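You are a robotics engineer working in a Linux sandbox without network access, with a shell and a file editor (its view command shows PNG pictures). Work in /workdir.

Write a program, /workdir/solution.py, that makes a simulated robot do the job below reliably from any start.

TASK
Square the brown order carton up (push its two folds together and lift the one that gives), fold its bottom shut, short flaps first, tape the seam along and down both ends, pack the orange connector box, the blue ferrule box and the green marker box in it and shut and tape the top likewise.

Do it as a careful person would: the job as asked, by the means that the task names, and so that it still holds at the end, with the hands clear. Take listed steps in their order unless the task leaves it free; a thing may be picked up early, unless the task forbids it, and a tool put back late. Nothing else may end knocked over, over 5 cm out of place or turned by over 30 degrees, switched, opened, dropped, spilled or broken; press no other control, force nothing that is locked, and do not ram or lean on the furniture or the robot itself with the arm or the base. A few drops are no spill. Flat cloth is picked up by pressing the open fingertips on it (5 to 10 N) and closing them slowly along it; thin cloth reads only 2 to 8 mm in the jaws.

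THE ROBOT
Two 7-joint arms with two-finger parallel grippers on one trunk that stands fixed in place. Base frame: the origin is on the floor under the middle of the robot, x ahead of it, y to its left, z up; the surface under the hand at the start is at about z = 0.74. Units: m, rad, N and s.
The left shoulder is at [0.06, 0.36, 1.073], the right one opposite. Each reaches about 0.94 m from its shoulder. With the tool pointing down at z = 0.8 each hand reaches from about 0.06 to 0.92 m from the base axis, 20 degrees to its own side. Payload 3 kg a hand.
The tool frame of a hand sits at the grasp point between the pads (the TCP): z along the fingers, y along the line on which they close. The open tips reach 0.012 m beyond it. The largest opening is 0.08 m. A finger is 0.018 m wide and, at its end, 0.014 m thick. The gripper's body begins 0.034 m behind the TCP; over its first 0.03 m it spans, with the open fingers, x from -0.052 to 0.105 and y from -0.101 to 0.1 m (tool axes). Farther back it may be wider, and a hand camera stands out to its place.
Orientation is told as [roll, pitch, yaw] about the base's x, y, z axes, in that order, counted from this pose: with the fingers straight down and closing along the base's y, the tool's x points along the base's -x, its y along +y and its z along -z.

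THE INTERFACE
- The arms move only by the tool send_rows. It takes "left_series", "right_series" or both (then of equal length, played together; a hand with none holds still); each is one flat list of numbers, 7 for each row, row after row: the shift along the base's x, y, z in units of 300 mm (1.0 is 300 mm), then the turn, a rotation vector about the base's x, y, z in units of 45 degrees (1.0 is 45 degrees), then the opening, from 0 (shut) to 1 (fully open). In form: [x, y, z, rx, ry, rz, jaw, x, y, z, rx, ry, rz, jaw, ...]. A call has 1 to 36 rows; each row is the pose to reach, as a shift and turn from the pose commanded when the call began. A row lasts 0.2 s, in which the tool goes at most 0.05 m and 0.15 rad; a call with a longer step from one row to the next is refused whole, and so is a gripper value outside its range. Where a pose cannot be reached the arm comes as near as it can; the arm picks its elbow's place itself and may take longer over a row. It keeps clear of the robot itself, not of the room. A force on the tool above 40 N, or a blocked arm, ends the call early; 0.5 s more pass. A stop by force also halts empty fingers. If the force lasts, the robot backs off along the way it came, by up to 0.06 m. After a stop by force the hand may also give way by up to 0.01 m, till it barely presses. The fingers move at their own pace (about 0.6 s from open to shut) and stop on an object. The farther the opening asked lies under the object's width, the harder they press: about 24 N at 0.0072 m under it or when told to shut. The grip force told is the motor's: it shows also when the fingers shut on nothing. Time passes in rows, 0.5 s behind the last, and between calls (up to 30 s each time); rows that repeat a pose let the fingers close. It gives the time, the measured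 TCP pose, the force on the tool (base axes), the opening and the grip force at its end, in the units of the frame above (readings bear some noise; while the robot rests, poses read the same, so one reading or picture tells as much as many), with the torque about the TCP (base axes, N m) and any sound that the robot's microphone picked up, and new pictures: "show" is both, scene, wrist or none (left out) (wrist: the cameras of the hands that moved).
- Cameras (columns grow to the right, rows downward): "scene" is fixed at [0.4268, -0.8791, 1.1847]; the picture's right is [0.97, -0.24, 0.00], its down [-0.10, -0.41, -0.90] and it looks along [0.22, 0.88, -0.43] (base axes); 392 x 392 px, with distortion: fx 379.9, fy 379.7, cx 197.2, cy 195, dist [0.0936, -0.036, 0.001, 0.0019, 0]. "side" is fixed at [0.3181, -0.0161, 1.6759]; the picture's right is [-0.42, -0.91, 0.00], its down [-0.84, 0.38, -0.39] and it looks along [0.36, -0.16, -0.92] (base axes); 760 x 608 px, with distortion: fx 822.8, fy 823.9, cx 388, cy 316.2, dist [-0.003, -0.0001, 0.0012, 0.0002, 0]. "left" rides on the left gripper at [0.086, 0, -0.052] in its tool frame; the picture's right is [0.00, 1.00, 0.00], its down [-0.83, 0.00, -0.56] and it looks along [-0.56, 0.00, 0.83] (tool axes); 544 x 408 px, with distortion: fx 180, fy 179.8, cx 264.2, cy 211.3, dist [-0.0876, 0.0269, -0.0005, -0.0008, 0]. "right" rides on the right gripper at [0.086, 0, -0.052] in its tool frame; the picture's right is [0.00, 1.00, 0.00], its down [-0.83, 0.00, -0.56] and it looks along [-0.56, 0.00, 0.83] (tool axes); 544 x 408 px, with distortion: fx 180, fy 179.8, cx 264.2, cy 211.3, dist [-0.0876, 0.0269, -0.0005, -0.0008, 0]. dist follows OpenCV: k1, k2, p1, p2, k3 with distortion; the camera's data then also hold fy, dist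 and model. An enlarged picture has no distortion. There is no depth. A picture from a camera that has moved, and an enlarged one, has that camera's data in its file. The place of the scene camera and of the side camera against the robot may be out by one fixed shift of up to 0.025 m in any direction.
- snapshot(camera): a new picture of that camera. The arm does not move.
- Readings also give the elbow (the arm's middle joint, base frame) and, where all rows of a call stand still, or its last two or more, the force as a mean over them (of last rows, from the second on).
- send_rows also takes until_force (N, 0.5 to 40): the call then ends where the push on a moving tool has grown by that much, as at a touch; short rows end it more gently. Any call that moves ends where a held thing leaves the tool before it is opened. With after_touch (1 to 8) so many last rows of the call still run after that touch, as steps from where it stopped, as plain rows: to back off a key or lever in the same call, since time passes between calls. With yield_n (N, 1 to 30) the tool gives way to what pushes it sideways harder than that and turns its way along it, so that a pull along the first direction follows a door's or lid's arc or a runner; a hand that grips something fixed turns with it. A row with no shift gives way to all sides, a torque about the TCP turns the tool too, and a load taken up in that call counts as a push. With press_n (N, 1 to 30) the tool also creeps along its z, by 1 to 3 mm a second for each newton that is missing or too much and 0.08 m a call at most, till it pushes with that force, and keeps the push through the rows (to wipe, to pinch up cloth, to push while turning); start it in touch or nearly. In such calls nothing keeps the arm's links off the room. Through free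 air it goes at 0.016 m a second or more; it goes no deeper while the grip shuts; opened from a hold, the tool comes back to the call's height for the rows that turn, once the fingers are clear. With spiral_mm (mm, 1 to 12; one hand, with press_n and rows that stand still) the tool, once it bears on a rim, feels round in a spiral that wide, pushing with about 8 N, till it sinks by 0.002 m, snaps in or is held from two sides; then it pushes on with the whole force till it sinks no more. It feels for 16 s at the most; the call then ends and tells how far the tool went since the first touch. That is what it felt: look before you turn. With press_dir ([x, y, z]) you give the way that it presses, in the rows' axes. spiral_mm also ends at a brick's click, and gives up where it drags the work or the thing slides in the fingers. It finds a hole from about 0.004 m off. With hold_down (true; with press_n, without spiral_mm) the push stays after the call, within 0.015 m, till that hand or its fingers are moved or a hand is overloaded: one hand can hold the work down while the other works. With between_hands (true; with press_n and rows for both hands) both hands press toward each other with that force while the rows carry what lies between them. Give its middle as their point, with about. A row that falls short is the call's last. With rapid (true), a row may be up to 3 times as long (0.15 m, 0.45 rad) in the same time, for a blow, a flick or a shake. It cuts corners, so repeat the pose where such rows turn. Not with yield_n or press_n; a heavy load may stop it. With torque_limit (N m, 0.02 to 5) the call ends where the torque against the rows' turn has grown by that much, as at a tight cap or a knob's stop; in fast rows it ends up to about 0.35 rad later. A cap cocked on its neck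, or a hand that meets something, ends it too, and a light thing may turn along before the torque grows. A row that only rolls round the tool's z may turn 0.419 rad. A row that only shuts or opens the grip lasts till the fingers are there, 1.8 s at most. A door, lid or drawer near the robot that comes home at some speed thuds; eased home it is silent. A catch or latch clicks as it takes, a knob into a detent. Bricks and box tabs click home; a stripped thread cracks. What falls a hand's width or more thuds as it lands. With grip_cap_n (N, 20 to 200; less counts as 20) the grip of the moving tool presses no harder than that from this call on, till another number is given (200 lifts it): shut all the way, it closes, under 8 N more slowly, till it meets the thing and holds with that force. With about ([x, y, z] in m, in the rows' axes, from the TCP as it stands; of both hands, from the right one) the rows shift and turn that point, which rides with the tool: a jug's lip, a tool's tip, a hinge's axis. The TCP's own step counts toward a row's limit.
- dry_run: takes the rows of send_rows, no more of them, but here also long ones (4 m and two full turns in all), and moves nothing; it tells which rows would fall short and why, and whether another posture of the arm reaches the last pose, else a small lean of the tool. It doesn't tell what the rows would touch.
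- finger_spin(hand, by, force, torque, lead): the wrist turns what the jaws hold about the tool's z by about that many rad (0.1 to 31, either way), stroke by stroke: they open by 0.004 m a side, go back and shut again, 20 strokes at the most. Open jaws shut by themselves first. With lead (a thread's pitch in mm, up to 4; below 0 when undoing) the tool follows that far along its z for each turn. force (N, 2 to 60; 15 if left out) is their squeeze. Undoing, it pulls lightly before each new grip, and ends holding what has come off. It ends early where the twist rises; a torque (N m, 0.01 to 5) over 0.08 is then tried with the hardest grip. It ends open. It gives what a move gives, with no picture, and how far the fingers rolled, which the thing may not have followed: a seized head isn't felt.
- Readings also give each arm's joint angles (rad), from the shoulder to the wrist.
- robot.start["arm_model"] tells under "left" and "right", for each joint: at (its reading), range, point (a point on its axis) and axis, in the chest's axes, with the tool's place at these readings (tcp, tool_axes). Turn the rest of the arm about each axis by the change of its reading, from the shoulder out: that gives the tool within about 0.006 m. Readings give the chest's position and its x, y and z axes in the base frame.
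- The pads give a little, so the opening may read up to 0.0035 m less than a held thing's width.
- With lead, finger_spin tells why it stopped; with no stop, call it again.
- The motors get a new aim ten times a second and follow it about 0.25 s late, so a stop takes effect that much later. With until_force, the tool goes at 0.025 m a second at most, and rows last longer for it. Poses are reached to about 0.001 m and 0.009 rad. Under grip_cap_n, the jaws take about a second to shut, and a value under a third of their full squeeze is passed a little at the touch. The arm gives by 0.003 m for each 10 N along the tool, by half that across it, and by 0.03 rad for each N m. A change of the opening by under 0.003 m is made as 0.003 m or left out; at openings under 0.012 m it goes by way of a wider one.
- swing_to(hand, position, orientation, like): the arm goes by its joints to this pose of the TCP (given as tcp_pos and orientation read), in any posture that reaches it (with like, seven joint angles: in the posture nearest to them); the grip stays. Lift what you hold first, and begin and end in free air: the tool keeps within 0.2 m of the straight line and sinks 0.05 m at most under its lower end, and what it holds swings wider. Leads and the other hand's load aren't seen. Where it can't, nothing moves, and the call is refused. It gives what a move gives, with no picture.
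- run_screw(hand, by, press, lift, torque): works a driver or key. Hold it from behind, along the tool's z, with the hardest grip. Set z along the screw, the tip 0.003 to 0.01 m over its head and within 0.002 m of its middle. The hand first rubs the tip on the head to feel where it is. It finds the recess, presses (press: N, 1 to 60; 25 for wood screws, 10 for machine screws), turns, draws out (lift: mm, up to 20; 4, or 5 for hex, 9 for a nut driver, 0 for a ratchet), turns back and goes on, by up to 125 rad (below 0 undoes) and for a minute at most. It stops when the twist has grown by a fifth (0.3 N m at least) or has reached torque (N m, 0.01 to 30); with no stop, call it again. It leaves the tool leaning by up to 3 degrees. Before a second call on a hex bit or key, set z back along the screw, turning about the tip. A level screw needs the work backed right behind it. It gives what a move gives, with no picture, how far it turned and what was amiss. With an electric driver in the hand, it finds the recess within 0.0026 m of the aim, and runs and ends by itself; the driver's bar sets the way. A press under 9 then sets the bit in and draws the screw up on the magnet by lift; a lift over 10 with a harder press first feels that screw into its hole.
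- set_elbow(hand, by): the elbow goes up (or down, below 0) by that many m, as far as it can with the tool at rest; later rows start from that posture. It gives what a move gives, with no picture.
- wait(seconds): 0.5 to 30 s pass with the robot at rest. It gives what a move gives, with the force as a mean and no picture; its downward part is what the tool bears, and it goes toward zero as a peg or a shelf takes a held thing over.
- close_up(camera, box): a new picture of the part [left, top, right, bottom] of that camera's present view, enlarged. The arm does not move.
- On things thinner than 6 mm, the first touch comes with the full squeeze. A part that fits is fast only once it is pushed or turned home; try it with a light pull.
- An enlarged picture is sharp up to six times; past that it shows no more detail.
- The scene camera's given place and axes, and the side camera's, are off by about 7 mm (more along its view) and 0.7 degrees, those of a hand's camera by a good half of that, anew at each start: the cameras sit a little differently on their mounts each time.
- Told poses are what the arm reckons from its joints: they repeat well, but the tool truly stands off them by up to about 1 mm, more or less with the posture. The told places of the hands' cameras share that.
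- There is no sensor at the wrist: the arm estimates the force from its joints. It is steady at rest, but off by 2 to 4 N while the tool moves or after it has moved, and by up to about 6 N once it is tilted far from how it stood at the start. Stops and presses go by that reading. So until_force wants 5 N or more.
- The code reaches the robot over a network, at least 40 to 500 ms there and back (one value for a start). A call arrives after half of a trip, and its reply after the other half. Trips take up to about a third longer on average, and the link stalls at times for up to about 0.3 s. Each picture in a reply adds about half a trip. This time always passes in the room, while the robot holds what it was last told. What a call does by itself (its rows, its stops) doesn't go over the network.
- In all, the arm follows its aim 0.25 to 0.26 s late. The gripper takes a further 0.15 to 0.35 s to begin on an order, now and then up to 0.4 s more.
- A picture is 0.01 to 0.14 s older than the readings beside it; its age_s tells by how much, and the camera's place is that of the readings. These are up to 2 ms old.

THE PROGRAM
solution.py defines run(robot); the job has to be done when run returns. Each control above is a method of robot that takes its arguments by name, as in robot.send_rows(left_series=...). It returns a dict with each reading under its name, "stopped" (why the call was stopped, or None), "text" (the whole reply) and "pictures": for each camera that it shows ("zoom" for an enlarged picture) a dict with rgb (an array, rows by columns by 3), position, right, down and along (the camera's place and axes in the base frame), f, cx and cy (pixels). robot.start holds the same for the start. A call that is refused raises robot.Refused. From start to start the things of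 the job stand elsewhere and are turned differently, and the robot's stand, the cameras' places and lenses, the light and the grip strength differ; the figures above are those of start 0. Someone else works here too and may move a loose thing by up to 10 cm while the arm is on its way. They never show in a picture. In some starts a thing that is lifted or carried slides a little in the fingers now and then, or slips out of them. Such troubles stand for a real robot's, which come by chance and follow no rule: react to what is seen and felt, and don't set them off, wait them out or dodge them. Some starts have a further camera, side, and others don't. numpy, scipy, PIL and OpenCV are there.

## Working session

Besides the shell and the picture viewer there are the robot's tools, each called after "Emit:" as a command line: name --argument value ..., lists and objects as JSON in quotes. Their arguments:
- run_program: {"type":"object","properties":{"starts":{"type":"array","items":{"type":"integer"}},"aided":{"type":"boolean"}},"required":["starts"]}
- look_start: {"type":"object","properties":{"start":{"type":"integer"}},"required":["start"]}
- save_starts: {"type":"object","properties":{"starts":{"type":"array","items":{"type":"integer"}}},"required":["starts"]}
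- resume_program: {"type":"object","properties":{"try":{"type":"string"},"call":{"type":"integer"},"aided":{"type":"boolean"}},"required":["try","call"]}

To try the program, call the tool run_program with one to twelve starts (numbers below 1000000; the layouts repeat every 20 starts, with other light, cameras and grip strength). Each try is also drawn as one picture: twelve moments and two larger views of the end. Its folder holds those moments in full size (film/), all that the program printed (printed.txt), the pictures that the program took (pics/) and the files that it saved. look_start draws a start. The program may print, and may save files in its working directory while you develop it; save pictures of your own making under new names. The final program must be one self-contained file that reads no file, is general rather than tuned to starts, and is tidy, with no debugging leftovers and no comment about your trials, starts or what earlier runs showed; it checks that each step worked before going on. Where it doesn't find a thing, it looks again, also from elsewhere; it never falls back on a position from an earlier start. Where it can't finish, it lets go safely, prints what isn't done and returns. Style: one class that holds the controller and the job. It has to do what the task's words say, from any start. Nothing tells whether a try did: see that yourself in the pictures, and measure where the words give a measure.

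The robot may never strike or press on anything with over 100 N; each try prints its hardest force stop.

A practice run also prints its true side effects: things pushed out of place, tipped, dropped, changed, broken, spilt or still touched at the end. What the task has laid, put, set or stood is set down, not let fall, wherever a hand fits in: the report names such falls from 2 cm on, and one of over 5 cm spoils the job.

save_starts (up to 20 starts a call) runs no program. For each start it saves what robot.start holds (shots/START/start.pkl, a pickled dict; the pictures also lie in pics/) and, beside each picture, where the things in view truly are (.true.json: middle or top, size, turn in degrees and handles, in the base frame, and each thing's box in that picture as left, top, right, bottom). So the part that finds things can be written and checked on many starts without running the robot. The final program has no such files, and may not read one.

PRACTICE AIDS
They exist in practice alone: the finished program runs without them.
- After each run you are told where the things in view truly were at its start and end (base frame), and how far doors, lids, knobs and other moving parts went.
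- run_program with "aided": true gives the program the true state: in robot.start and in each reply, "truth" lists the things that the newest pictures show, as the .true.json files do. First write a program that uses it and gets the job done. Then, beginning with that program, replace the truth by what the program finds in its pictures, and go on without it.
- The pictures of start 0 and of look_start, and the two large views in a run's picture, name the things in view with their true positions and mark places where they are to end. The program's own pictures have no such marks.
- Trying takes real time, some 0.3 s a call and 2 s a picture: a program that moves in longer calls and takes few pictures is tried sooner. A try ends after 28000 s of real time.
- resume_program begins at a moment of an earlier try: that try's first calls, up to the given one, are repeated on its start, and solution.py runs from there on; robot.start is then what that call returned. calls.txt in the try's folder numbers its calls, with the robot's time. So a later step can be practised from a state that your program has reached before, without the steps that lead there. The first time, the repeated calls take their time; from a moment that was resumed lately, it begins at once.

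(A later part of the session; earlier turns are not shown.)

Emit:
run_program --starts '[112,113,114,115,116,117,118,119,120,121,122,123]'

```text
start 112: the program ran to its end; ended at 787 s after 291 calls; force stops 0; side effects: none; picture: runs/058_start112/film.png
truly, at the start (base frame, m): brown order carton middle [0.53, -0.122, 0.742], turned -88.0 degrees; orange connector box middle [0.429, 0.093, 0.76], turned -53.0 degrees; brown order carton inside top [0.485, -0.124, 0.823], turned -88.0 degrees; blue ferrule box middle [0.574, 0.065, 0.758], turned -179.0 degrees; green marker box middle [0.735, 0.05, 0.756], turned -55.0 degrees; brown order carton back bottom flap middle [0.445, -0.286, 0.751], turned to 0.0 degrees (shut 90.0, open 0.0); brown order carton back wall middle [0.537, -0.282, 0.751], turned to 178.0 degrees (shut 90.0, open 0.0); brown order carton front bottom flap middle [0.438, -0.126, 0.742], turned to 0.0 degrees (shut 90.0, open 0.0); brown order carton left bottom flap middle [0.441, -0.096, 0.748], turned to 0.0 degrees (shut 90.0, open 0.0); brown order carton back top flap middle [0.628, -0.278, 0.751], turned to 0.0 degrees (shut 90.0, open 0.0); brown order carton left wall middle [0.528, -0.092, 0.748], turned to 2.0 degrees (shut 90.0, open 0.0); brown order carton front top flap middle [0.621, -0.118, 0.742], turned to 0.0 degrees (shut 90.0, open 0.0); brown order carton left top flap middle [0.616, -0.088, 0.748], turned to 0.0 degrees (shut 90.0, open 0.0); blue tape gun middle [0.562, -0.501, 0.769], turned 18.0 degrees
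truly, at the end (base frame, m): brown order carton middle [0.484, 0.205, 0.792], turned 12.0 degrees; orange connector box middle [0.501, 0.117, 0.765], turned 102.0 degrees; brown order carton inside top [0.501, 0.125, 0.748], turned 12.0 degrees; blue ferrule box middle [0.567, 0.133, 0.765], turned -78.0 degrees; green marker box middle [0.426, 0.104, 0.763], turned 102.0 degrees; brown order carton front top flap middle [0.492, 0.165, 0.843], turned to 90.1 degrees (shut 90.0, open 0.0); brown order carton left top flap middle [0.434, 0.112, 0.839], turned to 89.8 degrees (shut 90.0, open 0.0); brown order carton back top flap middle [0.516, 0.086, 0.843], turned to 90.1 degrees (shut 90.0, open 0.0); brown order carton left wall middle [0.395, 0.102, 0.792], turned to 87.6 degrees (shut 90.0, open 0.0); brown order carton back wall middle [0.524, 0.046, 0.792], turned to 92.4 degrees (shut 90.0, open 0.0); brown order carton left bottom flap middle [0.434, 0.112, 0.745], turned to 89.7 degrees (shut 90.0, open 0.0); brown order carton front bottom flap middle [0.492, 0.165, 0.742], turned to 90.0 degrees (shut 90.0, open 0.0); brown order carton back bottom flap middle [0.516, 0.086, 0.742], turned to 90.0 degrees (shut 90.0, open 0.0)
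truly, parts that move: brown order carton back bottom flap turns from 90 (shut) to 0 (open) degrees: 0 at the start, -0.2 to 90.3 on the way, 90 at the end; brown order carton back wall turns from 90 (shut) to 0 (open) degrees: 178 at the start, 90.5 to 178 on the way, 92.4 at the end; brown order carton front bottom flap turns from 90 (shut) to 0 (open) degrees: 0 at the start, -0.3 to 90.3 on the way, 90 at the end; brown order carton left bottom flap turns from 90 (shut) to 0 (open) degrees: 0 at the start, 0 to 165.7 on the way, 89.7 at the end; brown order carton back top flap turns from 90 (shut) to 0 (open) degrees: 0 at the start, -43.8 to 90.3 on the way, 90.1 at the end; brown order carton left wall turns from 90 (shut) to 0 (open) degrees: 2 at the start, 2 to 89.5 on the way, 87.6 at the end; brown order carton front top flap turns from 90 (shut) to 0 (open) degrees: 0 at the start, -44.3 to 90.3 on the way, 90.1 at the end; brown order carton left top flap turns from 90 (shut) to 0 (open) degrees: 0 at the start, -44.7 to 102.8 on the way, 89.8 at the end

start 113: the program ran to its end; ended at 66 s after 56 calls; force stops 0; side effects: none; picture: runs/058_start113/film.png
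truly, at the start (base frame, m): brown order carton middle [0.485, -0.055, 0.742], turned -119.0 degrees; orange connector box middle [0.301, 0.18, 0.76], turned -148.0 degrees; brown order carton inside top [0.446, -0.034, 0.823], turned -119.0 degrees; blue ferrule box middle [0.347, 0.306, 0.758], turned -150.0 degrees; green marker box middle [0.533, 0.243, 0.756], turned -112.0 degrees; brown order carton left top flap middle [0.576, -0.072, 0.748], turned to 0.0 degrees (shut 90.0, open 0.0); brown order carton front top flap middle [0.565, -0.1, 0.742], turned to 0.0 degrees (shut 90.0, open 0.0); brown order carton left wall middle [0.5, -0.029, 0.748], turned to 2.0 degrees (shut 90.0, open 0.0); brown order carton back top flap middle [0.487, -0.24, 0.751], turned to 0.0 degrees (shut 90.0, open 0.0); carton leaflet middle [0.823, -0.071, 0.873], turned -95.0 degrees; brown order carton back wall middle [0.407, -0.195, 0.751], turned to 178.0 degrees (shut 90.0, open 0.0); brown order carton left bottom flap middle [0.423, 0.013, 0.748], turned to 0.0 degrees (shut 90.0, open 0.0); brown order carton front bottom flap middle [0.405, -0.011, 0.742], turned to 0.0 degrees (shut 90.0, open 0.0); brown order carton back bottom flap middle [0.327, -0.151, 0.751], turned to 0.0 degrees (shut 90.0, open 0.0); brown order carton right bottom flap middle [0.316, -0.179, 0.745], turned to -0.0 degrees (shut 90.0, open 0.0); blue tape gun middle [0.499, -0.414, 0.769], turned 7.0 degrees
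truly, at the end (base frame, m): brown order carton middle [0.485, -0.055, 0.742], turned -119.0 degrees; orange connector box middle [0.301, 0.18, 0.76], turned -148.0 degrees; brown order carton inside top [0.446, -0.034, 0.823], turned -119.0 degrees; blue ferrule box middle [0.347, 0.306, 0.758], turned -150.0 degrees; green marker box middle [0.801, 0.325, 0.756], turned -90.0 degrees; blue tape gun middle [0.499, -0.414, 0.769], turned 7.0 degrees; brown order carton back top flap middle [0.487, -0.24, 0.751], turned to 0.0 degrees (shut 90.0, open 0.0); brown order carton back wall middle [0.407, -0.195, 0.751], turned to 178.0 degrees (shut 90.0, open 0.0); brown order carton right bottom flap middle [0.316, -0.179, 0.745], turned to -0.0 degrees (shut 90.0, open 0.0); brown order carton back bottom flap middle [0.327, -0.151, 0.751], turned to 0.0 degrees (shut 90.0, open 0.0); brown order carton front top flap middle [0.565, -0.1, 0.742], turned to 0.0 degrees (shut 90.0, open 0.0)
truly, parts that move: brown order carton left top flap turns from 90 (shut) to 0 (open) degrees: 0 at the start, 0 to 0 on the way, 0 at the end; brown order carton front top flap turns from 90 (shut) to 0 (open) degrees: 0 at the start, 0 to 0 on the way, 0 at the end; brown order carton left wall turns from 90 (shut) to 0 (open) degrees: 2 at the start, 2 to 2 on the way, 2 at the end; brown order carton back top flap turns from 90 (shut) to 0 (open) degrees: 0 at the start, 0 to 0 on the way, 0 at the end; brown order carton back wall turns from 90 (shut) to 0 (open) degrees: 178 at the start, 178 to 178 on the way, 178 at the end; brown order carton left bottom flap turns from 90 (shut) to 0 (open) degrees: 0 at the start, 0 to 0 on the way, 0 at the end; brown order carton front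 bottom flap turns from 90 (shut) to 0 (open) degrees: 0 at the start, 0 to 0 on the way, 0 at the end; brown order carton back bottom flap turns from 90 (shut) to 0 (open) degrees: 0 at the start, 0 to 0 on the way, 0 at the end

start 114: the program ran to its end; ended at 756 s after 307 calls; force stops 0; side effects: none; picture: runs/058_start114/film.png
truly, at the start (base frame, m): brown order carton middle [0.567, -0.196, 0.742], turned -134.0 degrees; orange connector box middle [0.608, 0.02, 0.76], turned -108.0 degrees; brown order carton inside top [0.535, -0.166, 0.823], turned -134.0 degrees; blue ferrule box middle [0.426, 0.015, 0.758], turned 54.0 degrees; green marker box middle [0.624, 0.167, 0.756], turned -179.0 degrees; brown order carton back top flap middle [0.522, -0.375, 0.751], turned to 0.0 degrees (shut 90.0, open 0.0); brown order carton back wall middle [0.456, -0.312, 0.751], turned to 178.0 degrees (shut 90.0, open 0.0); brown order carton left bottom flap middle [0.525, -0.114, 0.748], turned to 0.0 degrees (shut 90.0, open 0.0); brown order carton front top flap middle [0.633, -0.26, 0.742], turned to 0.0 degrees (shut 90.0, open 0.0); brown order carton front bottom flap middle [0.501, -0.133, 0.742], turned to 0.0 degrees (shut 90.0, open 0.0); brown order carton back bottom flap middle [0.39, -0.248, 0.751], turned to 0.0 degrees (shut 90.0, open 0.0); brown order carton left top flap middle [0.651, -0.236, 0.748], turned to 0.0 degrees (shut 90.0, open 0.0); brown order carton right bottom flap middle [0.372, -0.272, 0.745], turned to -0.0 degrees (shut 90.0, open 0.0); blue tape gun middle [0.575, -0.559, 0.769], turned -12.0 degrees; brown order carton left wall middle [0.588, -0.175, 0.748], turned to 2.0 degrees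 (shut 90.0, open 0.0); carton leaflet middle [0.858, -0.221, 0.873], turned -90.0 degrees
truly, at the end (base frame, m): brown order carton middle [0.486, 0.204, 0.792], turned 12.0 degrees; orange connector box middle [0.504, 0.118, 0.765], turned 103.0 degrees; brown order carton inside top [0.502, 0.124, 0.748], turned 12.0 degrees; blue ferrule box middle [0.57, 0.134, 0.765], turned -77.0 degrees; green marker box middle [0.424, 0.102, 0.763], turned -77.0 degrees; brown order carton front top flap middle [0.494, 0.165, 0.843], turned to 90.1 degrees (shut 90.0, open 0.0); brown order carton left top flap middle [0.436, 0.112, 0.839], turned to 89.8 degrees (shut 90.0, open 0.0); brown order carton back top flap middle [0.517, 0.085, 0.843], turned to 90.1 degrees (shut 90.0, open 0.0); brown order carton left wall middle [0.396, 0.102, 0.792], turned to 87.6 degrees (shut 90.0, open 0.0); brown order carton back wall middle [0.526, 0.046, 0.792], turned to 92.4 degrees (shut 90.0, open 0.0); brown order carton right top flap middle [0.576, 0.138, 0.839], turned to 89.8 degrees (shut 90.0, open 0.0); brown order carton left bottom flap middle [0.436, 0.112, 0.745], turned to 89.7 degrees (shut 90.0, open 0.0); brown order carton front bottom flap middle [0.494, 0.165, 0.742], turned to 90.0 degrees (shut 90.0, open 0.0); brown order carton back bottom flap middle [0.517, 0.085, 0.742], turned to 90.0 degrees (shut 90.0, open 0.0); brown order carton right wall middle [0.615, 0.148, 0.792], turned to 87.6 degrees (shut 90.0, open 0.0)
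truly, parts that move: brown order carton back top flap turns from 90 (shut) to 0 (open) degrees: 0 at the start, -44.9 to 90.3 on the way, 90.1 at the end; brown order carton back wall turns from 90 (shut) to 0 (open) degrees: 178 at the start, 90.3 to 178 on the way, 92.4 at the end; brown order carton left bottom flap turns from 90 (shut) to 0 (open) degrees: 0 at the start, 0 to 164.8 on the way, 89.7 at the end; brown order carton front top flap turns from 90 (shut) to 0 (open) degrees: 0 at the start, -44.6 to 90.3 on the way, 90.1 at the end; brown order carton front bottom flap turns from 90 (shut) to 0 (open) degrees: 0 at the start, -0.3 to 90.4 on the way, 90 at the end; brown order carton back bottom flap turns from 90 (shut) to 0 (open) degrees: 0 at the start, -0.2 to 90.4 on the way, 90 at the end; brown order carton left top flap turns from 90 (shut) to 0 (open) degrees: 0 at the start, -43.3 to 104.5 on the way, 89.8 at the end; brown order carton right bottom flap turns from 90 (shut) to 0 (open) degrees: -0 at the start, -0 to 167 on the way, 89.8 at the end

start 115: the program ran to its end; ended at 680 s after 285 calls; force stops 0; side effects: none; picture: runs/058_start115/film.png
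truly, at the start (base frame, m): brown order carton middle [0.52, -0.05, 0.742], turned -90.0 degrees; orange connector box middle [0.411, 0.201, 0.76], turned 65.0 degrees; brown order carton inside top [0.475, -0.05, 0.823], turned -90.0 degrees; blue ferrule box middle [0.586, 0.218, 0.758], turned 89.0 degrees; green marker box middle [0.705, 0.113, 0.756], turned 21.0 degrees; brown order carton back top flap middle [0.611, -0.21, 0.751], turned to 0.0 degrees (shut 90.0, open 0.0); brown order carton back wall middle [0.52, -0.21, 0.751], turned to 178.0 degrees (shut 90.0, open 0.0); blue tape gun middle [0.524, -0.466, 0.769], turned 10.0 degrees; brown order carton back bottom flap middle [0.429, -0.21, 0.751], turned to 0.0 degrees (shut 90.0, open 0.0); brown order carton front top flap middle [0.611, -0.05, 0.742], turned to 0.0 degrees (shut 90.0, open 0.0); brown order carton left top flap middle [0.607, -0.02, 0.748], turned to 0.0 degrees (shut 90.0, open 0.0); carton leaflet middle [0.899, -0.13, 0.873], turned -90.0 degrees; brown order carton left wall middle [0.52, -0.02, 0.748], turned to 2.0 degrees (shut 90.0, open 0.0); brown order carton front bottom flap middle [0.429, -0.05, 0.742], turned to 0.0 degrees (shut 90.0, open 0.0); brown order carton left bottom flap middle [0.433, -0.02, 0.748], turned to 0.0 degrees (shut 90.0, open 0.0)
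truly, at the end (base frame, m): brown order carton middle [0.485, 0.202, 0.792], turned 12.0 degrees; orange connector box middle [0.505, 0.117, 0.763], turned -78.0 degrees; brown order carton inside top [0.503, 0.122, 0.748], turned 12.0 degrees; blue ferrule box middle [0.57, 0.133, 0.765], turned -80.0 degrees; green marker box middle [0.431, 0.103, 0.763], turned -77.0 degrees; brown order carton left top flap middle [0.436, 0.109, 0.839], turned to 89.8 degrees (shut 90.0, open 0.0); brown order carton front top flap middle [0.494, 0.162, 0.843], turned to 90.1 degrees (shut 90.0, open 0.0); brown order carton back top flap middle [0.518, 0.083, 0.843], turned to 90.1 degrees (shut 90.0, open 0.0); brown order carton left wall middle [0.396, 0.099, 0.792], turned to 87.6 degrees (shut 90.0, open 0.0); brown order carton back wall middle [0.526, 0.043, 0.792], turned to 92.4 degrees (shut 90.0, open 0.0); brown order carton left bottom flap middle [0.436, 0.109, 0.745], turned to 89.7 degrees (shut 90.0, open 0.0); brown order carton front bottom flap middle [0.494, 0.162, 0.742], turned to 90.0 degrees (shut 90.0, open 0.0); brown order carton back bottom flap middle [0.518, 0.083, 0.742], turned to 90.0 degrees (shut 90.0, open 0.0); brown order carton right wall middle [0.615, 0.146, 0.792], turned to 87.6 degrees (shut 90.0, open 0.0)
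truly, parts that move: brown order carton back top flap turns from 90 (shut) to 0 (open) degrees: 0 at the start, -44.6 to 90.3 on the way, 90.1 at the end; brown order carton back wall turns from 90 (shut) to 0 (open) degrees: 178 at the start, 90 to 178 on the way, 92.4 at the end; brown order carton back bottom flap turns from 90 (shut) to 0 (open) degrees: 0 at the start, 0 to 90.3 on the way, 90 at the end; brown order carton front top flap turns from 90 (shut) to 0 (open) degrees: 0 at the start, -44.1 to 90.3 on the way, 90.1 at the end; brown order carton left top flap turns from 90 (shut) to 0 (open) degrees: 0 at the start, -45.7 to 103.5 on the way, 89.8 at the end; brown order carton left wall turns from 90 (shut) to 0 (open) degrees: 2 at the start, 2 to 90 on the way, 87.6 at the end; brown order carton front bottom flap turns from 90 (shut) to 0 (open) degrees: 0 at the start, -0.2 to 90.3 on the way, 90 at the end; brown order carton left bottom flap turns from 90 (shut) to 0 (open) degrees: 0 at the start, 0 to 168.5 on the way, 89.7 at the end

start 116: the program ran to its end; ended at 784 s after 277 calls; force stops 0; side effects: none; picture: runs/058_start116/film.png
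truly, at the start (base frame, m): brown order carton middle [0.484, -0.185, 0.742], turned -108.0 degrees; orange connector box middle [0.308, 0.077, 0.76], turned -113.0 degrees; brown order carton inside top [0.442, -0.172, 0.823], turned -108.0 degrees; blue ferrule box middle [0.615, 0.023, 0.758], turned 81.0 degrees; green marker box middle [0.472, 0.118, 0.756], turned 180.0 degrees; brown order carton back top flap middle [0.523, -0.365, 0.751], turned to 0.0 degrees (shut 90.0, open 0.0); brown order carton back wall middle [0.436, -0.338, 0.751], turned to 178.0 degrees (shut 90.0, open 0.0); brown order carton back bottom flap middle [0.349, -0.31, 0.751], turned to 0.0 degrees (shut 90.0, open 0.0); brown order carton front top flap middle [0.572, -0.213, 0.742], turned to 0.0 degrees (shut 90.0, open 0.0); blue tape gun middle [0.424, -0.616, 0.769], turned 10.0 degrees; brown order carton left top flap middle [0.577, -0.183, 0.748], turned to 0.0 degrees (shut 90.0, open 0.0); carton leaflet middle [0.799, -0.28, 0.873], turned -90.0 degrees; brown order carton left wall middle [0.494, -0.157, 0.748], turned to 2.0 degrees (shut 90.0, open 0.0); brown order carton front bottom flap middle [0.397, -0.158, 0.742], turned to 0.0 degrees (shut 90.0, open 0.0); brown order carton left bottom flap middle [0.41, -0.13, 0.748], turned to 0.0 degrees (shut 90.0, open 0.0)
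truly, at the end (base frame, m): brown order carton middle [0.483, 0.21, 0.792], turned 13.0 degrees; orange connector box middle [0.504, 0.121, 0.765], turned 104.0 degrees; brown order carton inside top [0.501, 0.13, 0.748], turned 13.0 degrees; blue ferrule box middle [0.57, 0.139, 0.765], turned -76.0 degrees; green marker box middle [0.432, 0.107, 0.763], turned -81.0 degrees; brown order carton front top flap middle [0.492, 0.17, 0.843], turned to 90.1 degrees (shut 90.0, open 0.0); brown order carton left top flap middle [0.435, 0.116, 0.839], turned to 89.8 degrees (shut 90.0, open 0.0); brown order carton back top flap middle [0.517, 0.091, 0.843], turned to 90.1 degrees (shut 90.0, open 0.0); brown order carton left wall middle [0.395, 0.106, 0.792], turned to 87.6 degrees (shut 90.0, open 0.0); brown order carton back wall middle [0.525, 0.051, 0.792], turned to 92.4 degrees (shut 90.0, open 0.0); brown order carton right top flap middle [0.574, 0.145, 0.839], turned to 89.8 degrees (shut 90.0, open 0.0); brown order carton front bottom flap middle [0.492, 0.17, 0.742], turned to 90.0 degrees (shut 90.0, open 0.0); brown order carton left bottom flap middle [0.435, 0.116, 0.745], turned to 89.7 degrees (shut 90.0, open 0.0); brown order carton back bottom flap middle [0.517, 0.091, 0.742], turned to 90.0 degrees (shut 90.0, open 0.0); brown order carton right wall middle [0.613, 0.155, 0.792], turned to 87.6 degrees (shut 90.0, open 0.0)
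truly, parts that move: brown order carton back top flap turns from 90 (shut) to 0 (open) degrees: 0 at the start, -44 to 90.3 on the way, 90.1 at the end; brown order carton back wall turns from 90 (shut) to 0 (open) degrees: 178 at the start, 90.2 to 178 on the way, 92.4 at the end; brown order carton back bottom flap turns from 90 (shut) to 0 (open) degrees: 0 at the start, 0 to 90.3 on the way, 90 at the end; brown order carton front top flap turns from 90 (shut) to 0 (open) degrees: 0 at the start, -44.2 to 90.3 on the way, 90.1 at the end; brown order carton left top flap turns from 90 (shut) to 0 (open) degrees: 0 at the start, -45.5 to 102.8 on the way, 89.8 at the end; brown order carton left wall turns from 90 (shut) to 0 (open) degrees: 2 at the start, 2 to 89.8 on the way, 87.6 at the end; brown order carton front bottom flap turns from 90 (shut) to 0 (open) degrees: 0 at the start, -0.1 to 90.3 on the way, 90 at the end; brown order carton left bottom flap turns from 90 (shut) to 0 (open) degrees: 0 at the start, 0 to 166.2 on the way, 89.7 at the end

start 117: the program ran to its end; ended at 886 s after 332 calls; force stops 0; side effects: none; picture: runs/058_start117/film.png
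truly, at the start (base frame, m): brown order carton middle [0.394, -0.118, 0.742], turned -100.0 degrees; orange connector box middle [0.446, 0.136, 0.76], turned -171.0 degrees; brown order carton inside top [0.351, -0.11, 0.823], turned -100.0 degrees; blue ferrule box middle [0.326, 0.223, 0.758], turned 141.0 degrees; green marker box middle [0.649, 0.158, 0.756], turned 18.0 degrees; carton leaflet middle [0.723, -0.205, 0.873], turned -90.0 degrees; brown order carton front top flap middle [0.484, -0.134, 0.742], turned to 0.0 degrees (shut 90.0, open 0.0); brown order carton left top flap middle [0.486, -0.104, 0.748], turned to 0.0 degrees (shut 90.0, open 0.0); brown order carton back top flap middle [0.456, -0.292, 0.751], turned to 0.0 degrees (shut 90.0, open 0.0); brown order carton left wall middle [0.4, -0.088, 0.748], turned to 2.0 degrees (shut 90.0, open 0.0); brown order carton back wall middle [0.366, -0.275, 0.751], turned to 178.0 degrees (shut 90.0, open 0.0); brown order carton left bottom flap middle [0.314, -0.073, 0.748], turned to 0.0 degrees (shut 90.0, open 0.0); brown order carton front bottom flap middle [0.305, -0.102, 0.742], turned to 0.0 degrees (shut 90.0, open 0.0); brown order carton back bottom flap middle [0.276, -0.259, 0.751], turned to 0.0 degrees (shut 90.0, open 0.0); brown order carton right bottom flap middle [0.274, -0.289, 0.745], turned to -0.0 degrees (shut 90.0, open 0.0); blue tape gun middle [0.454, -0.494, 0.769], turned -1.0 degrees
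truly, at the end (base frame, m): brown order carton middle [0.485, 0.204, 0.792], turned 12.0 degrees; orange connector box middle [0.504, 0.119, 0.765], turned -78.0 degrees; brown order carton inside top [0.502, 0.124, 0.748], turned 12.0 degrees; blue ferrule box middle [0.571, 0.133, 0.765], turned -80.0 degrees; green marker box middle [0.427, 0.105, 0.763], turned -82.0 degrees; brown order carton front top flap middle [0.494, 0.164, 0.843], turned to 90.1 degrees (shut 90.0, open 0.0); brown order carton left top flap middle [0.435, 0.111, 0.839], turned to 89.8 degrees (shut 90.0, open 0.0); brown order carton back top flap middle [0.517, 0.085, 0.843], turned to 90.1 degrees (shut 90.0, open 0.0); brown order carton left wall middle [0.396, 0.101, 0.792], turned to 87.6 degrees (shut 90.0, open 0.0); brown order carton back wall middle [0.525, 0.045, 0.792], turned to 92.4 degrees (shut 90.0, open 0.0); brown order carton left bottom flap middle [0.435, 0.111, 0.745], turned to 89.7 degrees (shut 90.0, open 0.0); brown order carton front bottom flap middle [0.494, 0.164, 0.742], turned to 90.0 degrees (shut 90.0, open 0.0); brown order carton back bottom flap middle [0.517, 0.085, 0.742], turned to 90.0 degrees (shut 90.0, open 0.0); brown order carton right wall middle [0.615, 0.147, 0.792], turned to 87.6 degrees (shut 90.0, open 0.0); carton leaflet middle [0.723, -0.205, 0.873], turned -90.0 degrees
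truly, parts that move: brown order carton front top flap turns from 90 (shut) to 0 (open) degrees: 0 at the start, -44.2 to 90.3 on the way, 90.1 at the end; brown order carton left top flap turns from 90 (shut) to 0 (open) degrees: 0 at the start, -42.8 to 104 on the way, 89.8 at the end; brown order carton back top flap turns from 90 (shut) to 0 (open) degrees: 0 at the start, -44.3 to 90.3 on the way, 90.1 at the end; brown order carton left wall turns from 90 (shut) to 0 (open) degrees: 2 at the start, 2 to 89.9 on the way, 87.6 at the end; brown order carton back wall turns from 90 (shut) to 0 (open) degrees: 178 at the start, 90.1 to 178 on the way, 92.4 at the end; brown order carton left bottom flap turns from 90 (shut) to 0 (open) degrees: 0 at the start, 0 to 166.5 on the way, 89.7 at the end; brown order carton front bottom flap turns from 90 (shut) to 0 (open) degrees: 0 at the start, -0.2 to 90.3 on the way, 90 at the end; brown order carton back bottom flap turns from 90 (shut) to 0 (open) degrees: 0 at the start, -0.3 to 90.3 on the way, 90 at the end

start 118: the program ran to its end; ended at 767 s after 287 calls; force stops 0; side effects: none; picture: runs/058_start118/film.png
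truly, at the start (base frame, m): brown order carton middle [0.549, -0.192, 0.742], turned -91.0 degrees; orange connector box middle [0.489, 0.146, 0.76], turned 115.0 degrees; brown order carton inside top [0.504, -0.191, 0.823], turned -91.0 degrees; blue ferrule box middle [0.344, 0.098, 0.758], turned -116.0 degrees; green marker box middle [0.592, 0.098, 0.756], turned -107.0 degrees; brown order carton back wall middle [0.546, -0.352, 0.751], turned to 178.0 degrees (shut 90.0, open 0.0); brown order carton back top flap middle [0.637, -0.354, 0.751], turned to 0.0 degrees (shut 90.0, open 0.0); brown order carton right wall middle [0.545, -0.382, 0.745], turned to 2.0 degrees (shut 90.0, open 0.0); brown order carton right top flap middle [0.632, -0.384, 0.745], turned to -0.0 degrees (shut 90.0, open 0.0); brown order carton back bottom flap middle [0.454, -0.35, 0.751], turned to 0.0 degrees (shut 90.0, open 0.0); brown order carton right bottom flap middle [0.457, -0.38, 0.745], turned to -0.0 degrees (shut 90.0, open 0.0); brown order carton left wall middle [0.55, -0.162, 0.748], turned to 2.0 degrees (shut 90.0, open 0.0); blue tape gun middle [0.535, -0.606, 0.769], turned 18.0 degrees; brown order carton left bottom flap middle [0.462, -0.16, 0.748], turned to 0.0 degrees (shut 90.0, open 0.0); brown order carton left top flap middle [0.637, -0.164, 0.748], turned to 0.0 degrees (shut 90.0, open 0.0); brown order carton front top flap middle [0.64, -0.194, 0.742], turned to 0.0 degrees (shut 90.0, open 0.0)
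truly, at the end (base frame, m): brown order carton middle [0.484, 0.202, 0.792], turned 12.0 degrees; orange connector box middle [0.504, 0.116, 0.763], turned -77.0 degrees; blue ferrule box middle [0.573, 0.132, 0.765], turned 102.0 degrees; green marker box middle [0.434, 0.101, 0.763], turned 105.0 degrees; brown order carton left top flap middle [0.435, 0.109, 0.839], turned to 89.9 degrees (shut 90.0, open 0.0); brown order carton front top flap middle [0.492, 0.163, 0.843], turned to 90.1 degrees (shut 90.0, open 0.0); brown order carton back top flap middle [0.516, 0.084, 0.843], turned to 90.1 degrees (shut 90.0, open 0.0); brown order carton left wall middle [0.395, 0.099, 0.792], turned to 87.6 degrees (shut 90.0, open 0.0); brown order carton back wall middle [0.525, 0.044, 0.792], turned to 92.4 degrees (shut 90.0, open 0.0); brown order carton left bottom flap middle [0.435, 0.109, 0.745], turned to 89.7 degrees (shut 90.0, open 0.0); brown order carton front bottom flap middle [0.492, 0.163, 0.742], turned to 90.0 degrees (shut 90.0, open 0.0); brown order carton back bottom flap middle [0.516, 0.084, 0.742], turned to 90.0 degrees (shut 90.0, open 0.0)
truly, parts that move: brown order carton back wall turns from 90 (shut) to 0 (open) degrees: 178 at the start, 90.1 to 178 on the way, 92.4 at the end; brown order carton back top flap turns from 90 (shut) to 0 (open) degrees: 0 at the start, -44.4 to 90.3 on the way, 90.1 at the end; brown order carton right wall turns from 90 (shut) to 0 (open) degrees: 2 at the start, 2 to 89.9 on the way, 87.6 at the end; brown order carton right top flap turns from 90 (shut) to 0 (open) degrees: -0 at the start, -43.1 to 102.8 on the way, 89.9 at the end; brown order carton back bottom flap turns from 90 (shut) to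 0 (open) degrees: 0 at the start, -0.2 to 90.3 on the way, 90 at the end; brown order carton right bottom flap turns from 90 (shut) to 0 (open) degrees: -0 at the start, -0 to 166.1 on the way, 89.8 at the end; brown order carton left wall turns from 90 (shut) to 0 (open) degrees: 2 at the start, 2 to 90 on the way, 87.6 at the end; brown order carton left bottom flap turns from 90 (shut) to 0 (open) degrees: 0 at the start, 0 to 167.2 on the way, 89.7 at the end

start 119: the program ran to its end; ended at 383 s after 162 calls; force stops 1, the hardest at 40 N; side effects: none; picture: runs/058_start119/film.png
truly, at the start (base frame, m): brown order carton middle [0.417, 0.032, 0.742], turned -10.0 degrees; orange connector box middle [0.404, 0.239, 0.76], turned 95.0 degrees; brown order carton inside top [0.409, -0.012, 0.823], turned -10.0 degrees; blue ferrule box middle [0.719, 0.178, 0.758], turned -4.0 degrees; green marker box middle [0.567, 0.216, 0.756], turned 36.0 degrees; brown order carton back bottom flap middle [0.559, -0.085, 0.751], turned to 0.0 degrees (shut 90.0, open 0.0); blue tape gun middle [0.507, -0.33, 0.769], turned 30.0 degrees; brown order carton back wall middle [0.574, 0.005, 0.751], turned to 178.0 degrees (shut 90.0, open 0.0); brown order carton front bottom flap middle [0.401, -0.058, 0.742], turned to 0.0 degrees (shut 90.0, open 0.0); brown order carton left top flap middle [0.402, 0.124, 0.748], turned to 0.0 degrees (shut 90.0, open 0.0); brown order carton front top flap middle [0.432, 0.122, 0.742], turned to 0.0 degrees (shut 90.0, open 0.0); brown order carton left bottom flap middle [0.372, -0.049, 0.748], turned to 0.0 degrees (shut 90.0, open 0.0); brown order carton back top flap middle [0.59, 0.095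, 0.751], turned to 0.0 degrees (shut 90.0, open 0.0); brown order carton right top flap middle [0.619, 0.086, 0.745], turned to -0.0 degrees (shut 90.0, open 0.0); carton leaflet middle [0.871, -0.183, 0.873], turned -104.0 degrees; brown order carton left wall middle [0.387, 0.037, 0.748], turned to 2.0 degrees (shut 90.0, open 0.0)
truly, at the end (base frame, m): brown order carton middle [0.437, 0.016, 0.792], turned -169.0 degrees; orange connector box middle [0.639, 0.326, 0.76], turned 90.0 degrees; brown order carton inside top [0.421, 0.096, 0.748], turned -169.0 degrees; blue ferrule box middle [0.8, 0.321, 0.758], turned -90.0 degrees; green marker box middle [0.719, 0.326, 0.756], turned 90.0 degrees; brown order carton right top flap middle [0.303, 0.072, 0.88], turned to -6.4 degrees (shut 90.0, open 0.0); brown order carton left top flap middle [0.532, 0.118, 0.88], turned to -6.2 degrees (shut 90.0, open 0.0); brown order carton back top flap middle [0.393, 0.202, 0.872], turned to -43.9 degrees (shut 90.0, open 0.0); brown order carton front top flap middle [0.442, -0.012, 0.873], turned to -43.5 degrees (shut 90.0, open 0.0); brown order carton right wall middle [0.308, 0.073, 0.792], turned to 87.6 degrees (shut 90.0, open 0.0); brown order carton left wall middle [0.527, 0.117, 0.792], turned to 87.6 degrees (shut 90.0, open 0.0); brown order carton back wall middle [0.398, 0.175, 0.792], turned to 92.4 degrees (shut 90.0, open 0.0); brown order carton right bottom flap middle [0.347, 0.083, 0.746], turned to 89.9 degrees (shut 90.0, open 0.0); brown order carton back bottom flap middle [0.406, 0.135, 0.742], turned to 90.1 degrees (shut 90.0, open 0.0); brown order carton front bottom flap middle [0.429, 0.055, 0.742], turned to 90.2 degrees (shut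 90.0, open 0.0); brown order carton left bottom flap middle [0.488, 0.108, 0.746], turned to 89.9 degrees (shut 90.0, open 0.0)
truly, parts that move: brown order carton back bottom flap turns from 90 (shut) to 0 (open) degrees: 0 at the start, -0.7 to 90.3 on the way, 90.1 at the end; brown order carton back wall turns from 90 (shut) to 0 (open) degrees: 178 at the start, 90.3 to 178 on the way, 92.4 at the end; brown order carton front bottom flap turns from 90 (shut) to 0 (open) degrees: 0 at the start, -0.7 to 90.3 on the way, 90.2 at the end; brown order carton left top flap turns from 90 (shut) to 0 (open) degrees: 0 at the start, -22 to 0.4 on the way, -6.2 at the end; brown order carton front top flap turns from 90 (shut) to 0 (open) degrees: 0 at the start, -44.2 to 2 on the way, -43.5 at the end; brown order carton left bottom flap turns from 90 (shut) to 0 (open) degrees: 0 at the start, 0 to 167.6 on the way, 89.9 at the end; brown order carton back top flap turns from 90 (shut) to 0 (open) degrees: 0 at the start, -44.6 to 1.3 on the way, -43.9 at the end; brown order carton right top flap turns from 90 (shut) to 0 (open) degrees: -0 at the start, -20.8 to -0 on the way, -6.4 at the end

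start 120: the program ran to its end; ended at 731 s after 287 calls; force stops 0; side effects: none; picture: runs/058_start120/film.png
truly, at the start (base frame, m): brown order carton middle [0.609, -0.174, 0.742], turned -64.0 degrees; orange connector box middle [0.516, 0.024, 0.76], turned -54.0 degrees; brown order carton inside top [0.569, -0.194, 0.823], turned -64.0 degrees; blue ferrule box middle [0.559, 0.158, 0.758], turned -9.0 degrees; green marker box middle [0.681, 0.165, 0.756], turned 85.0 degrees; brown order carton front bottom flap middle [0.527, -0.215, 0.742], turned to 0.0 degrees (shut 90.0, open 0.0); brown order carton left bottom flap middle [0.517, -0.186, 0.748], turned to 0.0 degrees (shut 90.0, open 0.0); brown order carton back bottom flap middle [0.598, -0.358, 0.751], turned to 0.0 degrees (shut 90.0, open 0.0); brown order carton left wall middle [0.595, -0.147, 0.748], turned to 2.0 degrees (shut 90.0, open 0.0); brown order carton back wall middle [0.68, -0.318, 0.751], turned to 178.0 degrees (shut 90.0, open 0.0); blue tape gun middle [0.522, -0.615, 0.769], turned 23.0 degrees; brown order carton left top flap middle [0.674, -0.109, 0.748], turned to 0.0 degrees (shut 90.0, open 0.0); brown order carton front top flap middle [0.691, -0.134, 0.742], turned to 0.0 degrees (shut 90.0, open 0.0); brown order carton back top flap middle [0.762, -0.277, 0.751], turned to 0.0 degrees (shut 90.0, open 0.0)
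truly, at the end (base frame, m): brown order carton middle [0.486, 0.199, 0.792], turned 12.0 degrees; orange connector box middle [0.505, 0.112, 0.765], turned 102.0 degrees; brown order carton inside top [0.504, 0.12, 0.748], turned 12.0 degrees; blue ferrule box middle [0.571, 0.128, 0.765], turned 102.0 degrees; green marker box middle [0.43, 0.098, 0.763], turned -78.0 degrees; brown order carton left top flap middle [0.437, 0.106, 0.839], turned to 89.8 degrees (shut 90.0, open 0.0); brown order carton front top flap middle [0.495, 0.16, 0.843], turned to 90.1 degrees (shut 90.0, open 0.0); brown order carton back top flap middle [0.519, 0.081, 0.843], turned to 90.1 degrees (shut 90.0, open 0.0); brown order carton left wall middle [0.398, 0.096, 0.792], turned to 87.6 degrees (shut 90.0, open 0.0); brown order carton back wall middle [0.528, 0.041, 0.792], turned to 92.4 degrees (shut 90.0, open 0.0); brown order carton left bottom flap middle [0.437, 0.107, 0.745], turned to 89.7 degrees (shut 90.0, open 0.0); brown order carton front bottom flap middle [0.495, 0.16, 0.742], turned to 90.0 degrees (shut 90.0, open 0.0); brown order carton back bottom flap middle [0.519, 0.081, 0.742], turned to 90.0 degrees (shut 90.0, open 0.0)
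truly, parts that move: brown order carton front bottom flap turns from 90 (shut) to 0 (open) degrees: 0 at the start, -0.5 to 90.3 on the way, 90 at the end; brown order carton left bottom flap turns from 90 (shut) to 0 (open) degrees: 0 at the start, 0 to 166.2 on the way, 89.7 at the end; brown order carton back bottom flap turns from 90 (shut) to 0 (open) degrees: 0 at the start, -0.4 to 90.3 on the way, 90 at the end; brown order carton left wall turns from 90 (shut) to 0 (open) degrees: 2 at the start, 2 to 89.6 on the way, 87.6 at the end; brown order carton back wall turns from 90 (shut) to 0 (open) degrees: 178 at the start, 90.4 to 178 on the way, 92.4 at the end; brown order carton left top flap turns from 90 (shut) to 0 (open) degrees: 0 at the start, -46.2 to 103.1 on the way, 89.8 at the end; brown order carton front top flap turns from 90 (shut) to 0 (open) degrees: 0 at the start, -44.3 to 90.3 on the way, 90.1 at the end; brown order carton back top flap turns from 90 (shut) to 0 (open) degrees: 0 at the start, -43.7 to 90.3 on the way, 90.1 at the end

start 121: the program ran to its end; ended at 883 s after 329 calls; force stops 0; side effects: none; picture: runs/058_start121/film.png
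truly, at the start (base frame, m): brown order carton middle [0.449, -0.208, 0.742], turned -78.0 degrees; orange connector box middle [0.398, -0.019, 0.76], turned -126.0 degrees; brown order carton inside top [0.406, -0.218, 0.823], turned -78.0 degrees; blue ferrule box middle [0.451, 0.182, 0.758], turned -149.0 degrees; green marker box middle [0.678, 0.03, 0.756], turned 113.0 degrees; brown order carton back wall middle [0.484, -0.364, 0.751], turned to 178.0 degrees (shut 90.0, open 0.0); brown order carton back bottom flap middle [0.395, -0.384, 0.751], turned to 0.0 degrees (shut 90.0, open 0.0); brown order carton right wall middle [0.491, -0.394, 0.745], turned to 2.0 degrees (shut 90.0, open 0.0); brown order carton right bottom flap middle [0.405, -0.412, 0.745], turned to -0.0 degrees (shut 90.0, open 0.0); brown order carton front bottom flap middle [0.36, -0.228, 0.742], turned to 0.0 degrees (shut 90.0, open 0.0); brown order carton left wall middle [0.443, -0.178, 0.748], turned to 2.0 degrees (shut 90.0, open 0.0); brown order carton left bottom flap middle [0.358, -0.197, 0.748], turned to 0.0 degrees (shut 90.0, open 0.0); brown order carton back top flap middle [0.573, -0.344, 0.751], turned to 0.0 degrees (shut 90.0, open 0.0); brown order carton right top flap middle [0.576, -0.374, 0.745], turned to -0.0 degrees (shut 90.0, open 0.0); brown order carton front top flap middle [0.539, -0.188, 0.742], turned to 0.0 degrees (shut 90.0, open 0.0); brown order carton left top flap middle [0.528, -0.16, 0.748], turned to 0.0 degrees (shut 90.0, open 0.0)
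truly, at the end (base frame, m): brown order carton middle [0.487, 0.207, 0.792], turned 10.0 degrees; orange connector box middle [0.503, 0.121, 0.763], turned 101.0 degrees; blue ferrule box middle [0.571, 0.134, 0.765], turned 100.0 degrees; brown order carton front top flap middle [0.494, 0.167, 0.843], turned to 90.0 degrees (shut 90.0, open 0.0); brown order carton left top flap middle [0.434, 0.116, 0.839], turned to 89.8 degrees (shut 90.0, open 0.0); brown order carton back top flap middle [0.515, 0.087, 0.843], turned to 90.0 degrees (shut 90.0, open 0.0); brown order carton left wall middle [0.395, 0.107, 0.792], turned to 87.6 degrees (shut 90.0, open 0.0); brown order carton back wall middle [0.522, 0.047, 0.792], turned to 92.4 degrees (shut 90.0, open 0.0); brown order carton left bottom flap middle [0.434, 0.116, 0.745], turned to 89.7 degrees (shut 90.0, open 0.0); brown order carton front bottom flap middle [0.494, 0.167, 0.742], turned to 90.0 degrees (shut 90.0, open 0.0); brown order carton back bottom flap middle [0.515, 0.087, 0.742], turned to 90.0 degrees (shut 90.0, open 0.0)
truly, parts that move: brown order carton back wall turns from 90 (shut) to 0 (open) degrees: 178 at the start, 90 to 178 on the way, 92.4 at the end; brown order carton back bottom flap turns from 90 (shut) to 0 (open) degrees: 0 at the start, -0.5 to 90.4 on the way, 90 at the end; brown order carton right wall turns from 90 (shut) to 0 (open) degrees: 2 at the start, 2 to 90 on the way, 87.6 at the end; brown order carton right bottom flap turns from 90 (shut) to 0 (open) degrees: -0 at the start, -0 to 164.1 on the way, 89.8 at the end; brown order carton front bottom flap turns from 90 (shut) to 0 (open) degrees: 0 at the start, -0.4 to 90.3 on the way, 90 at the end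; brown order carton left wall turns from 90 (shut) to 0 (open) degrees: 2 at the start, 2 to 90 on the way, 87.6 at the end; brown order carton left bottom flap turns from 90 (shut) to 0 (open) degrees: 0 at the start, 0 to 167.4 on the way, 89.7 at the end; brown order carton back top flap turns from 90 (shut) to 0 (open) degrees: 0 at the start, -44.6 to 90.3 on the way, 90 at the end

start 122: the program ran to its end; ended at 737 s after 311 calls; force stops 0; side effects: none; picture: runs/058_start122/film.png
truly, at the start (base frame, m): brown order carton middle [0.401, -0.098, 0.742], turned -76.0 degrees; orange connector box middle [0.33, 0.13, 0.76], turned 107.0 degrees; brown order carton inside top [0.358, -0.109, 0.823], turned -76.0 degrees; blue ferrule box middle [0.473, 0.15, 0.758], turned -56.0 degrees; green marker box middle [0.671, 0.145, 0.756], turned -22.0 degrees; brown order carton back top flap middle [0.528, -0.232, 0.751], turned to 0.0 degrees (shut 90.0, open 0.0); brown order carton right top flap middle [0.531, -0.262, 0.745], turned to -0.0 degrees (shut 90.0, open 0.0); brown order carton back wall middle [0.439, -0.253, 0.751], turned to 178.0 degrees (shut 90.0, open 0.0); brown order carton right wall middle [0.447, -0.283, 0.745], turned to 2.0 degrees (shut 90.0, open 0.0); carton leaflet middle [0.756, -0.129, 0.873], turned -90.0 degrees; blue tape gun middle [0.545, -0.531, 0.769], turned 33.0 degrees; brown order carton right bottom flap middle [0.362, -0.303, 0.745], turned to -0.0 degrees (shut 90.0, open 0.0); brown order carton back bottom flap middle [0.351, -0.275, 0.751], turned to 0.0 degrees (shut 90.0, open 0.0); brown order carton front top flap middle [0.49, -0.076, 0.742], turned to 0.0 degrees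 (shut 90.0, open 0.0); brown order carton left top flap middle [0.479, -0.048, 0.748], turned to 0.0 degrees (shut 90.0, open 0.0); brown order carton left wall middle [0.394, -0.069, 0.748], turned to 2.0 degrees (shut 90.0, open 0.0)
truly, at the end (base frame, m): brown order carton middle [0.481, 0.202, 0.792], turned 12.0 degrees; orange connector box middle [0.5, 0.119, 0.763], turned -79.0 degrees; brown order carton inside top [0.498, 0.122, 0.748], turned 12.0 degrees; blue ferrule box middle [0.568, 0.135, 0.765], turned 100.0 degrees; green marker box middle [0.427, 0.104, 0.763], turned 101.0 degrees; brown order carton front top flap middle [0.489, 0.163, 0.843], turned to 90.1 degrees (shut 90.0, open 0.0); brown order carton left top flap middle [0.431, 0.11, 0.839], turned to 89.8 degrees (shut 90.0, open 0.0); brown order carton back top flap middle [0.512, 0.083, 0.843], turned to 90.1 degrees (shut 90.0, open 0.0); brown order carton left wall middle [0.391, 0.1, 0.792], turned to 87.6 degrees (shut 90.0, open 0.0); brown order carton back wall middle [0.52, 0.043, 0.792], turned to 92.4 degrees (shut 90.0, open 0.0); brown order carton left bottom flap middle [0.431, 0.11, 0.745], turned to 89.7 degrees (shut 90.0, open 0.0); brown order carton front bottom flap middle [0.489, 0.163, 0.742], turned to 90.0 degrees (shut 90.0, open 0.0); brown order carton back bottom flap middle [0.512, 0.083, 0.742], turned to 90.0 degrees (shut 90.0, open 0.0); carton leaflet middle [0.762, -0.13, 0.873], turned -90.0 degrees
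truly, parts that move: brown order carton back top flap turns from 90 (shut) to 0 (open) degrees: 0 at the start, -44.3 to 90.3 on the way, 90.1 at the end; brown order carton right top flap turns from 90 (shut) to 0 (open) degrees: -0 at the start, -42.8 to 104.1 on the way, 89.8 at the end; brown order carton back wall turns from 90 (shut) to 0 (open) degrees: 178 at the start, 89.9 to 178 on the way, 92.4 at the end; brown order carton right wall turns from 90 (shut) to 0 (open) degrees: 2 at the start, 2 to 90.1 on the way, 87.6 at the end; brown order carton right bottom flap turns from 90 (shut) to 0 (open) degrees: -0 at the start, -0 to 165.2 on the way, 89.8 at the end; brown order carton back bottom flap turns from 90 (shut) to 0 (open) degrees: 0 at the start, -0.4 to 90.3 on the way, 90 at the end; brown order carton front top flap turns from 90 (shut) to 0 (open) degrees: 0 at the start, -44.4 to 90.3 on the way, 90.1 at the end; brown order carton left top flap turns from 90 (shut) to 0 (open) degrees: 0 at the start, -45.8 to 103.6 on the way, 89.8 at the end

start 123: the program ran to its end; ended at 251 s after 120 calls; force stops 0; side effects: none; picture: runs/058_start123/film.png
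truly, at the start (base frame, m): brown order carton middle [0.379, -0.024, 0.742], turned -72.0 degrees; orange connector box middle [0.366, 0.286, 0.76], turned -137.0 degrees; brown order carton inside top [0.336, -0.038, 0.823], turned -72.0 degrees; blue ferrule box middle [0.354, 0.166, 0.758], turned -137.0 degrees; green marker box middle [0.596, 0.235, 0.756], turned 120.0 degrees; brown order carton back top flap middle [0.514, -0.149, 0.751], turned to 0.0 degrees (shut 90.0, open 0.0); brown order carton front top flap middle [0.466, 0.003, 0.742], turned to 0.0 degrees (shut 90.0, open 0.0); carton leaflet middle [0.786, -0.177, 0.873], turned -101.0 degrees; brown order carton back wall middle [0.427, -0.177, 0.751], turned to 178.0 degrees (shut 90.0, open 0.0); brown order carton left top flap middle [0.453, 0.031, 0.748], turned to 0.0 degrees (shut 90.0, open 0.0); brown order carton left wall middle [0.37, 0.005, 0.748], turned to 2.0 degrees (shut 90.0, open 0.0); brown order carton back bottom flap middle [0.34, -0.204, 0.751], turned to 0.0 degrees (shut 90.0, open 0.0); brown order carton front bottom flap middle [0.292, -0.052, 0.742], turned to 0.0 degrees (shut 90.0, open 0.0); brown order carton left bottom flap middle [0.286, -0.022, 0.748], turned to 0.0 degrees (shut 90.0, open 0.0); blue tape gun middle [0.45, -0.421, 0.769], turned 5.0 degrees
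truly, at the end (base frame, m): brown order carton middle [0.476, 0.198, 0.871], turned -165.0 degrees; orange connector box middle [0.722, 0.324, 0.76], turned -90.0 degrees; brown order carton inside top [0.497, 0.119, 0.916], turned -165.0 degrees; blue ferrule box middle [0.64, 0.323, 0.758], turned -90.0 degrees; green marker box middle [0.8, 0.325, 0.756], turned 90.0 degrees; brown order carton front bottom flap middle [0.486, 0.159, 0.922], turned to 90.2 degrees (shut 90.0, open 0.0); brown order carton left bottom flap middle [0.562, 0.138, 0.918], turned to 89.9 degrees (shut 90.0, open 0.0); brown order carton right bottom flap middle [0.425, 0.099, 0.918], turned to 90.0 degrees (shut 90.0, open 0.0); brown order carton back bottom flap middle [0.501, 0.078, 0.922], turned to 90.2 degrees (shut 90.0, open 0.0); brown order carton right wall middle [0.385, 0.09, 0.871], turned to 87.6 degrees (shut 90.0, open 0.0); brown order carton left wall middle [0.602, 0.146, 0.871], turned to 87.6 degrees (shut 90.0, open 0.0); brown order carton front top flap middle [0.476, 0.197, 0.78], turned to 0.9 degrees (shut 90.0, open 0.0); brown order carton back wall middle [0.511, 0.038, 0.871], turned to 92.4 degrees (shut 90.0, open 0.0); blue tape gun middle [0.439, -0.289, 0.786], turned -17.0 degrees; brown order carton right top flap middle [0.385, 0.09, 0.784], turned to 0.0 degrees (shut 90.0, open 0.0); brown order carton left top flap middle [0.602, 0.146, 0.784], turned to 0.0 degrees (shut 90.0, open 0.0)
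truly, parts that move: brown order carton back top flap turns from 90 (shut) to 0 (open) degrees: 0 at the start, -1.2 to 1.6 on the way, 0.9 at the end; brown order carton front top flap turns from 90 (shut) to 0 (open) degrees: 0 at the start, 0 to 1.3 on the way, 0.9 at the end; brown order carton back wall turns from 90 (shut) to 0 (open) degrees: 178 at the start, 90.6 to 178 on the way, 92.4 at the end; brown order carton left top flap turns from 90 (shut) to 0 (open) degrees: 0 at the start, 0 to 0 on the way, 0 at the end; brown order carton left wall turns from 90 (shut) to 0 (open) degrees: 2 at the start, 2 to 89.4 on the way, 87.6 at the end; brown order carton back bottom flap turns from 90 (shut) to 0 (open) degrees: 0 at the start, 0 to 90.3 on the way, 90.2 at the end; brown order carton front bottom flap turns from 90 (shut) to 0 (open) degrees: 0 at the start, -0.2 to 90.3 on the way, 90.2 at the end; brown order carton left bottom flap turns from 90 (shut) to 0 (open) degrees: 0 at the start, 0 to 167.5 on the way, 89.9 at the end
```

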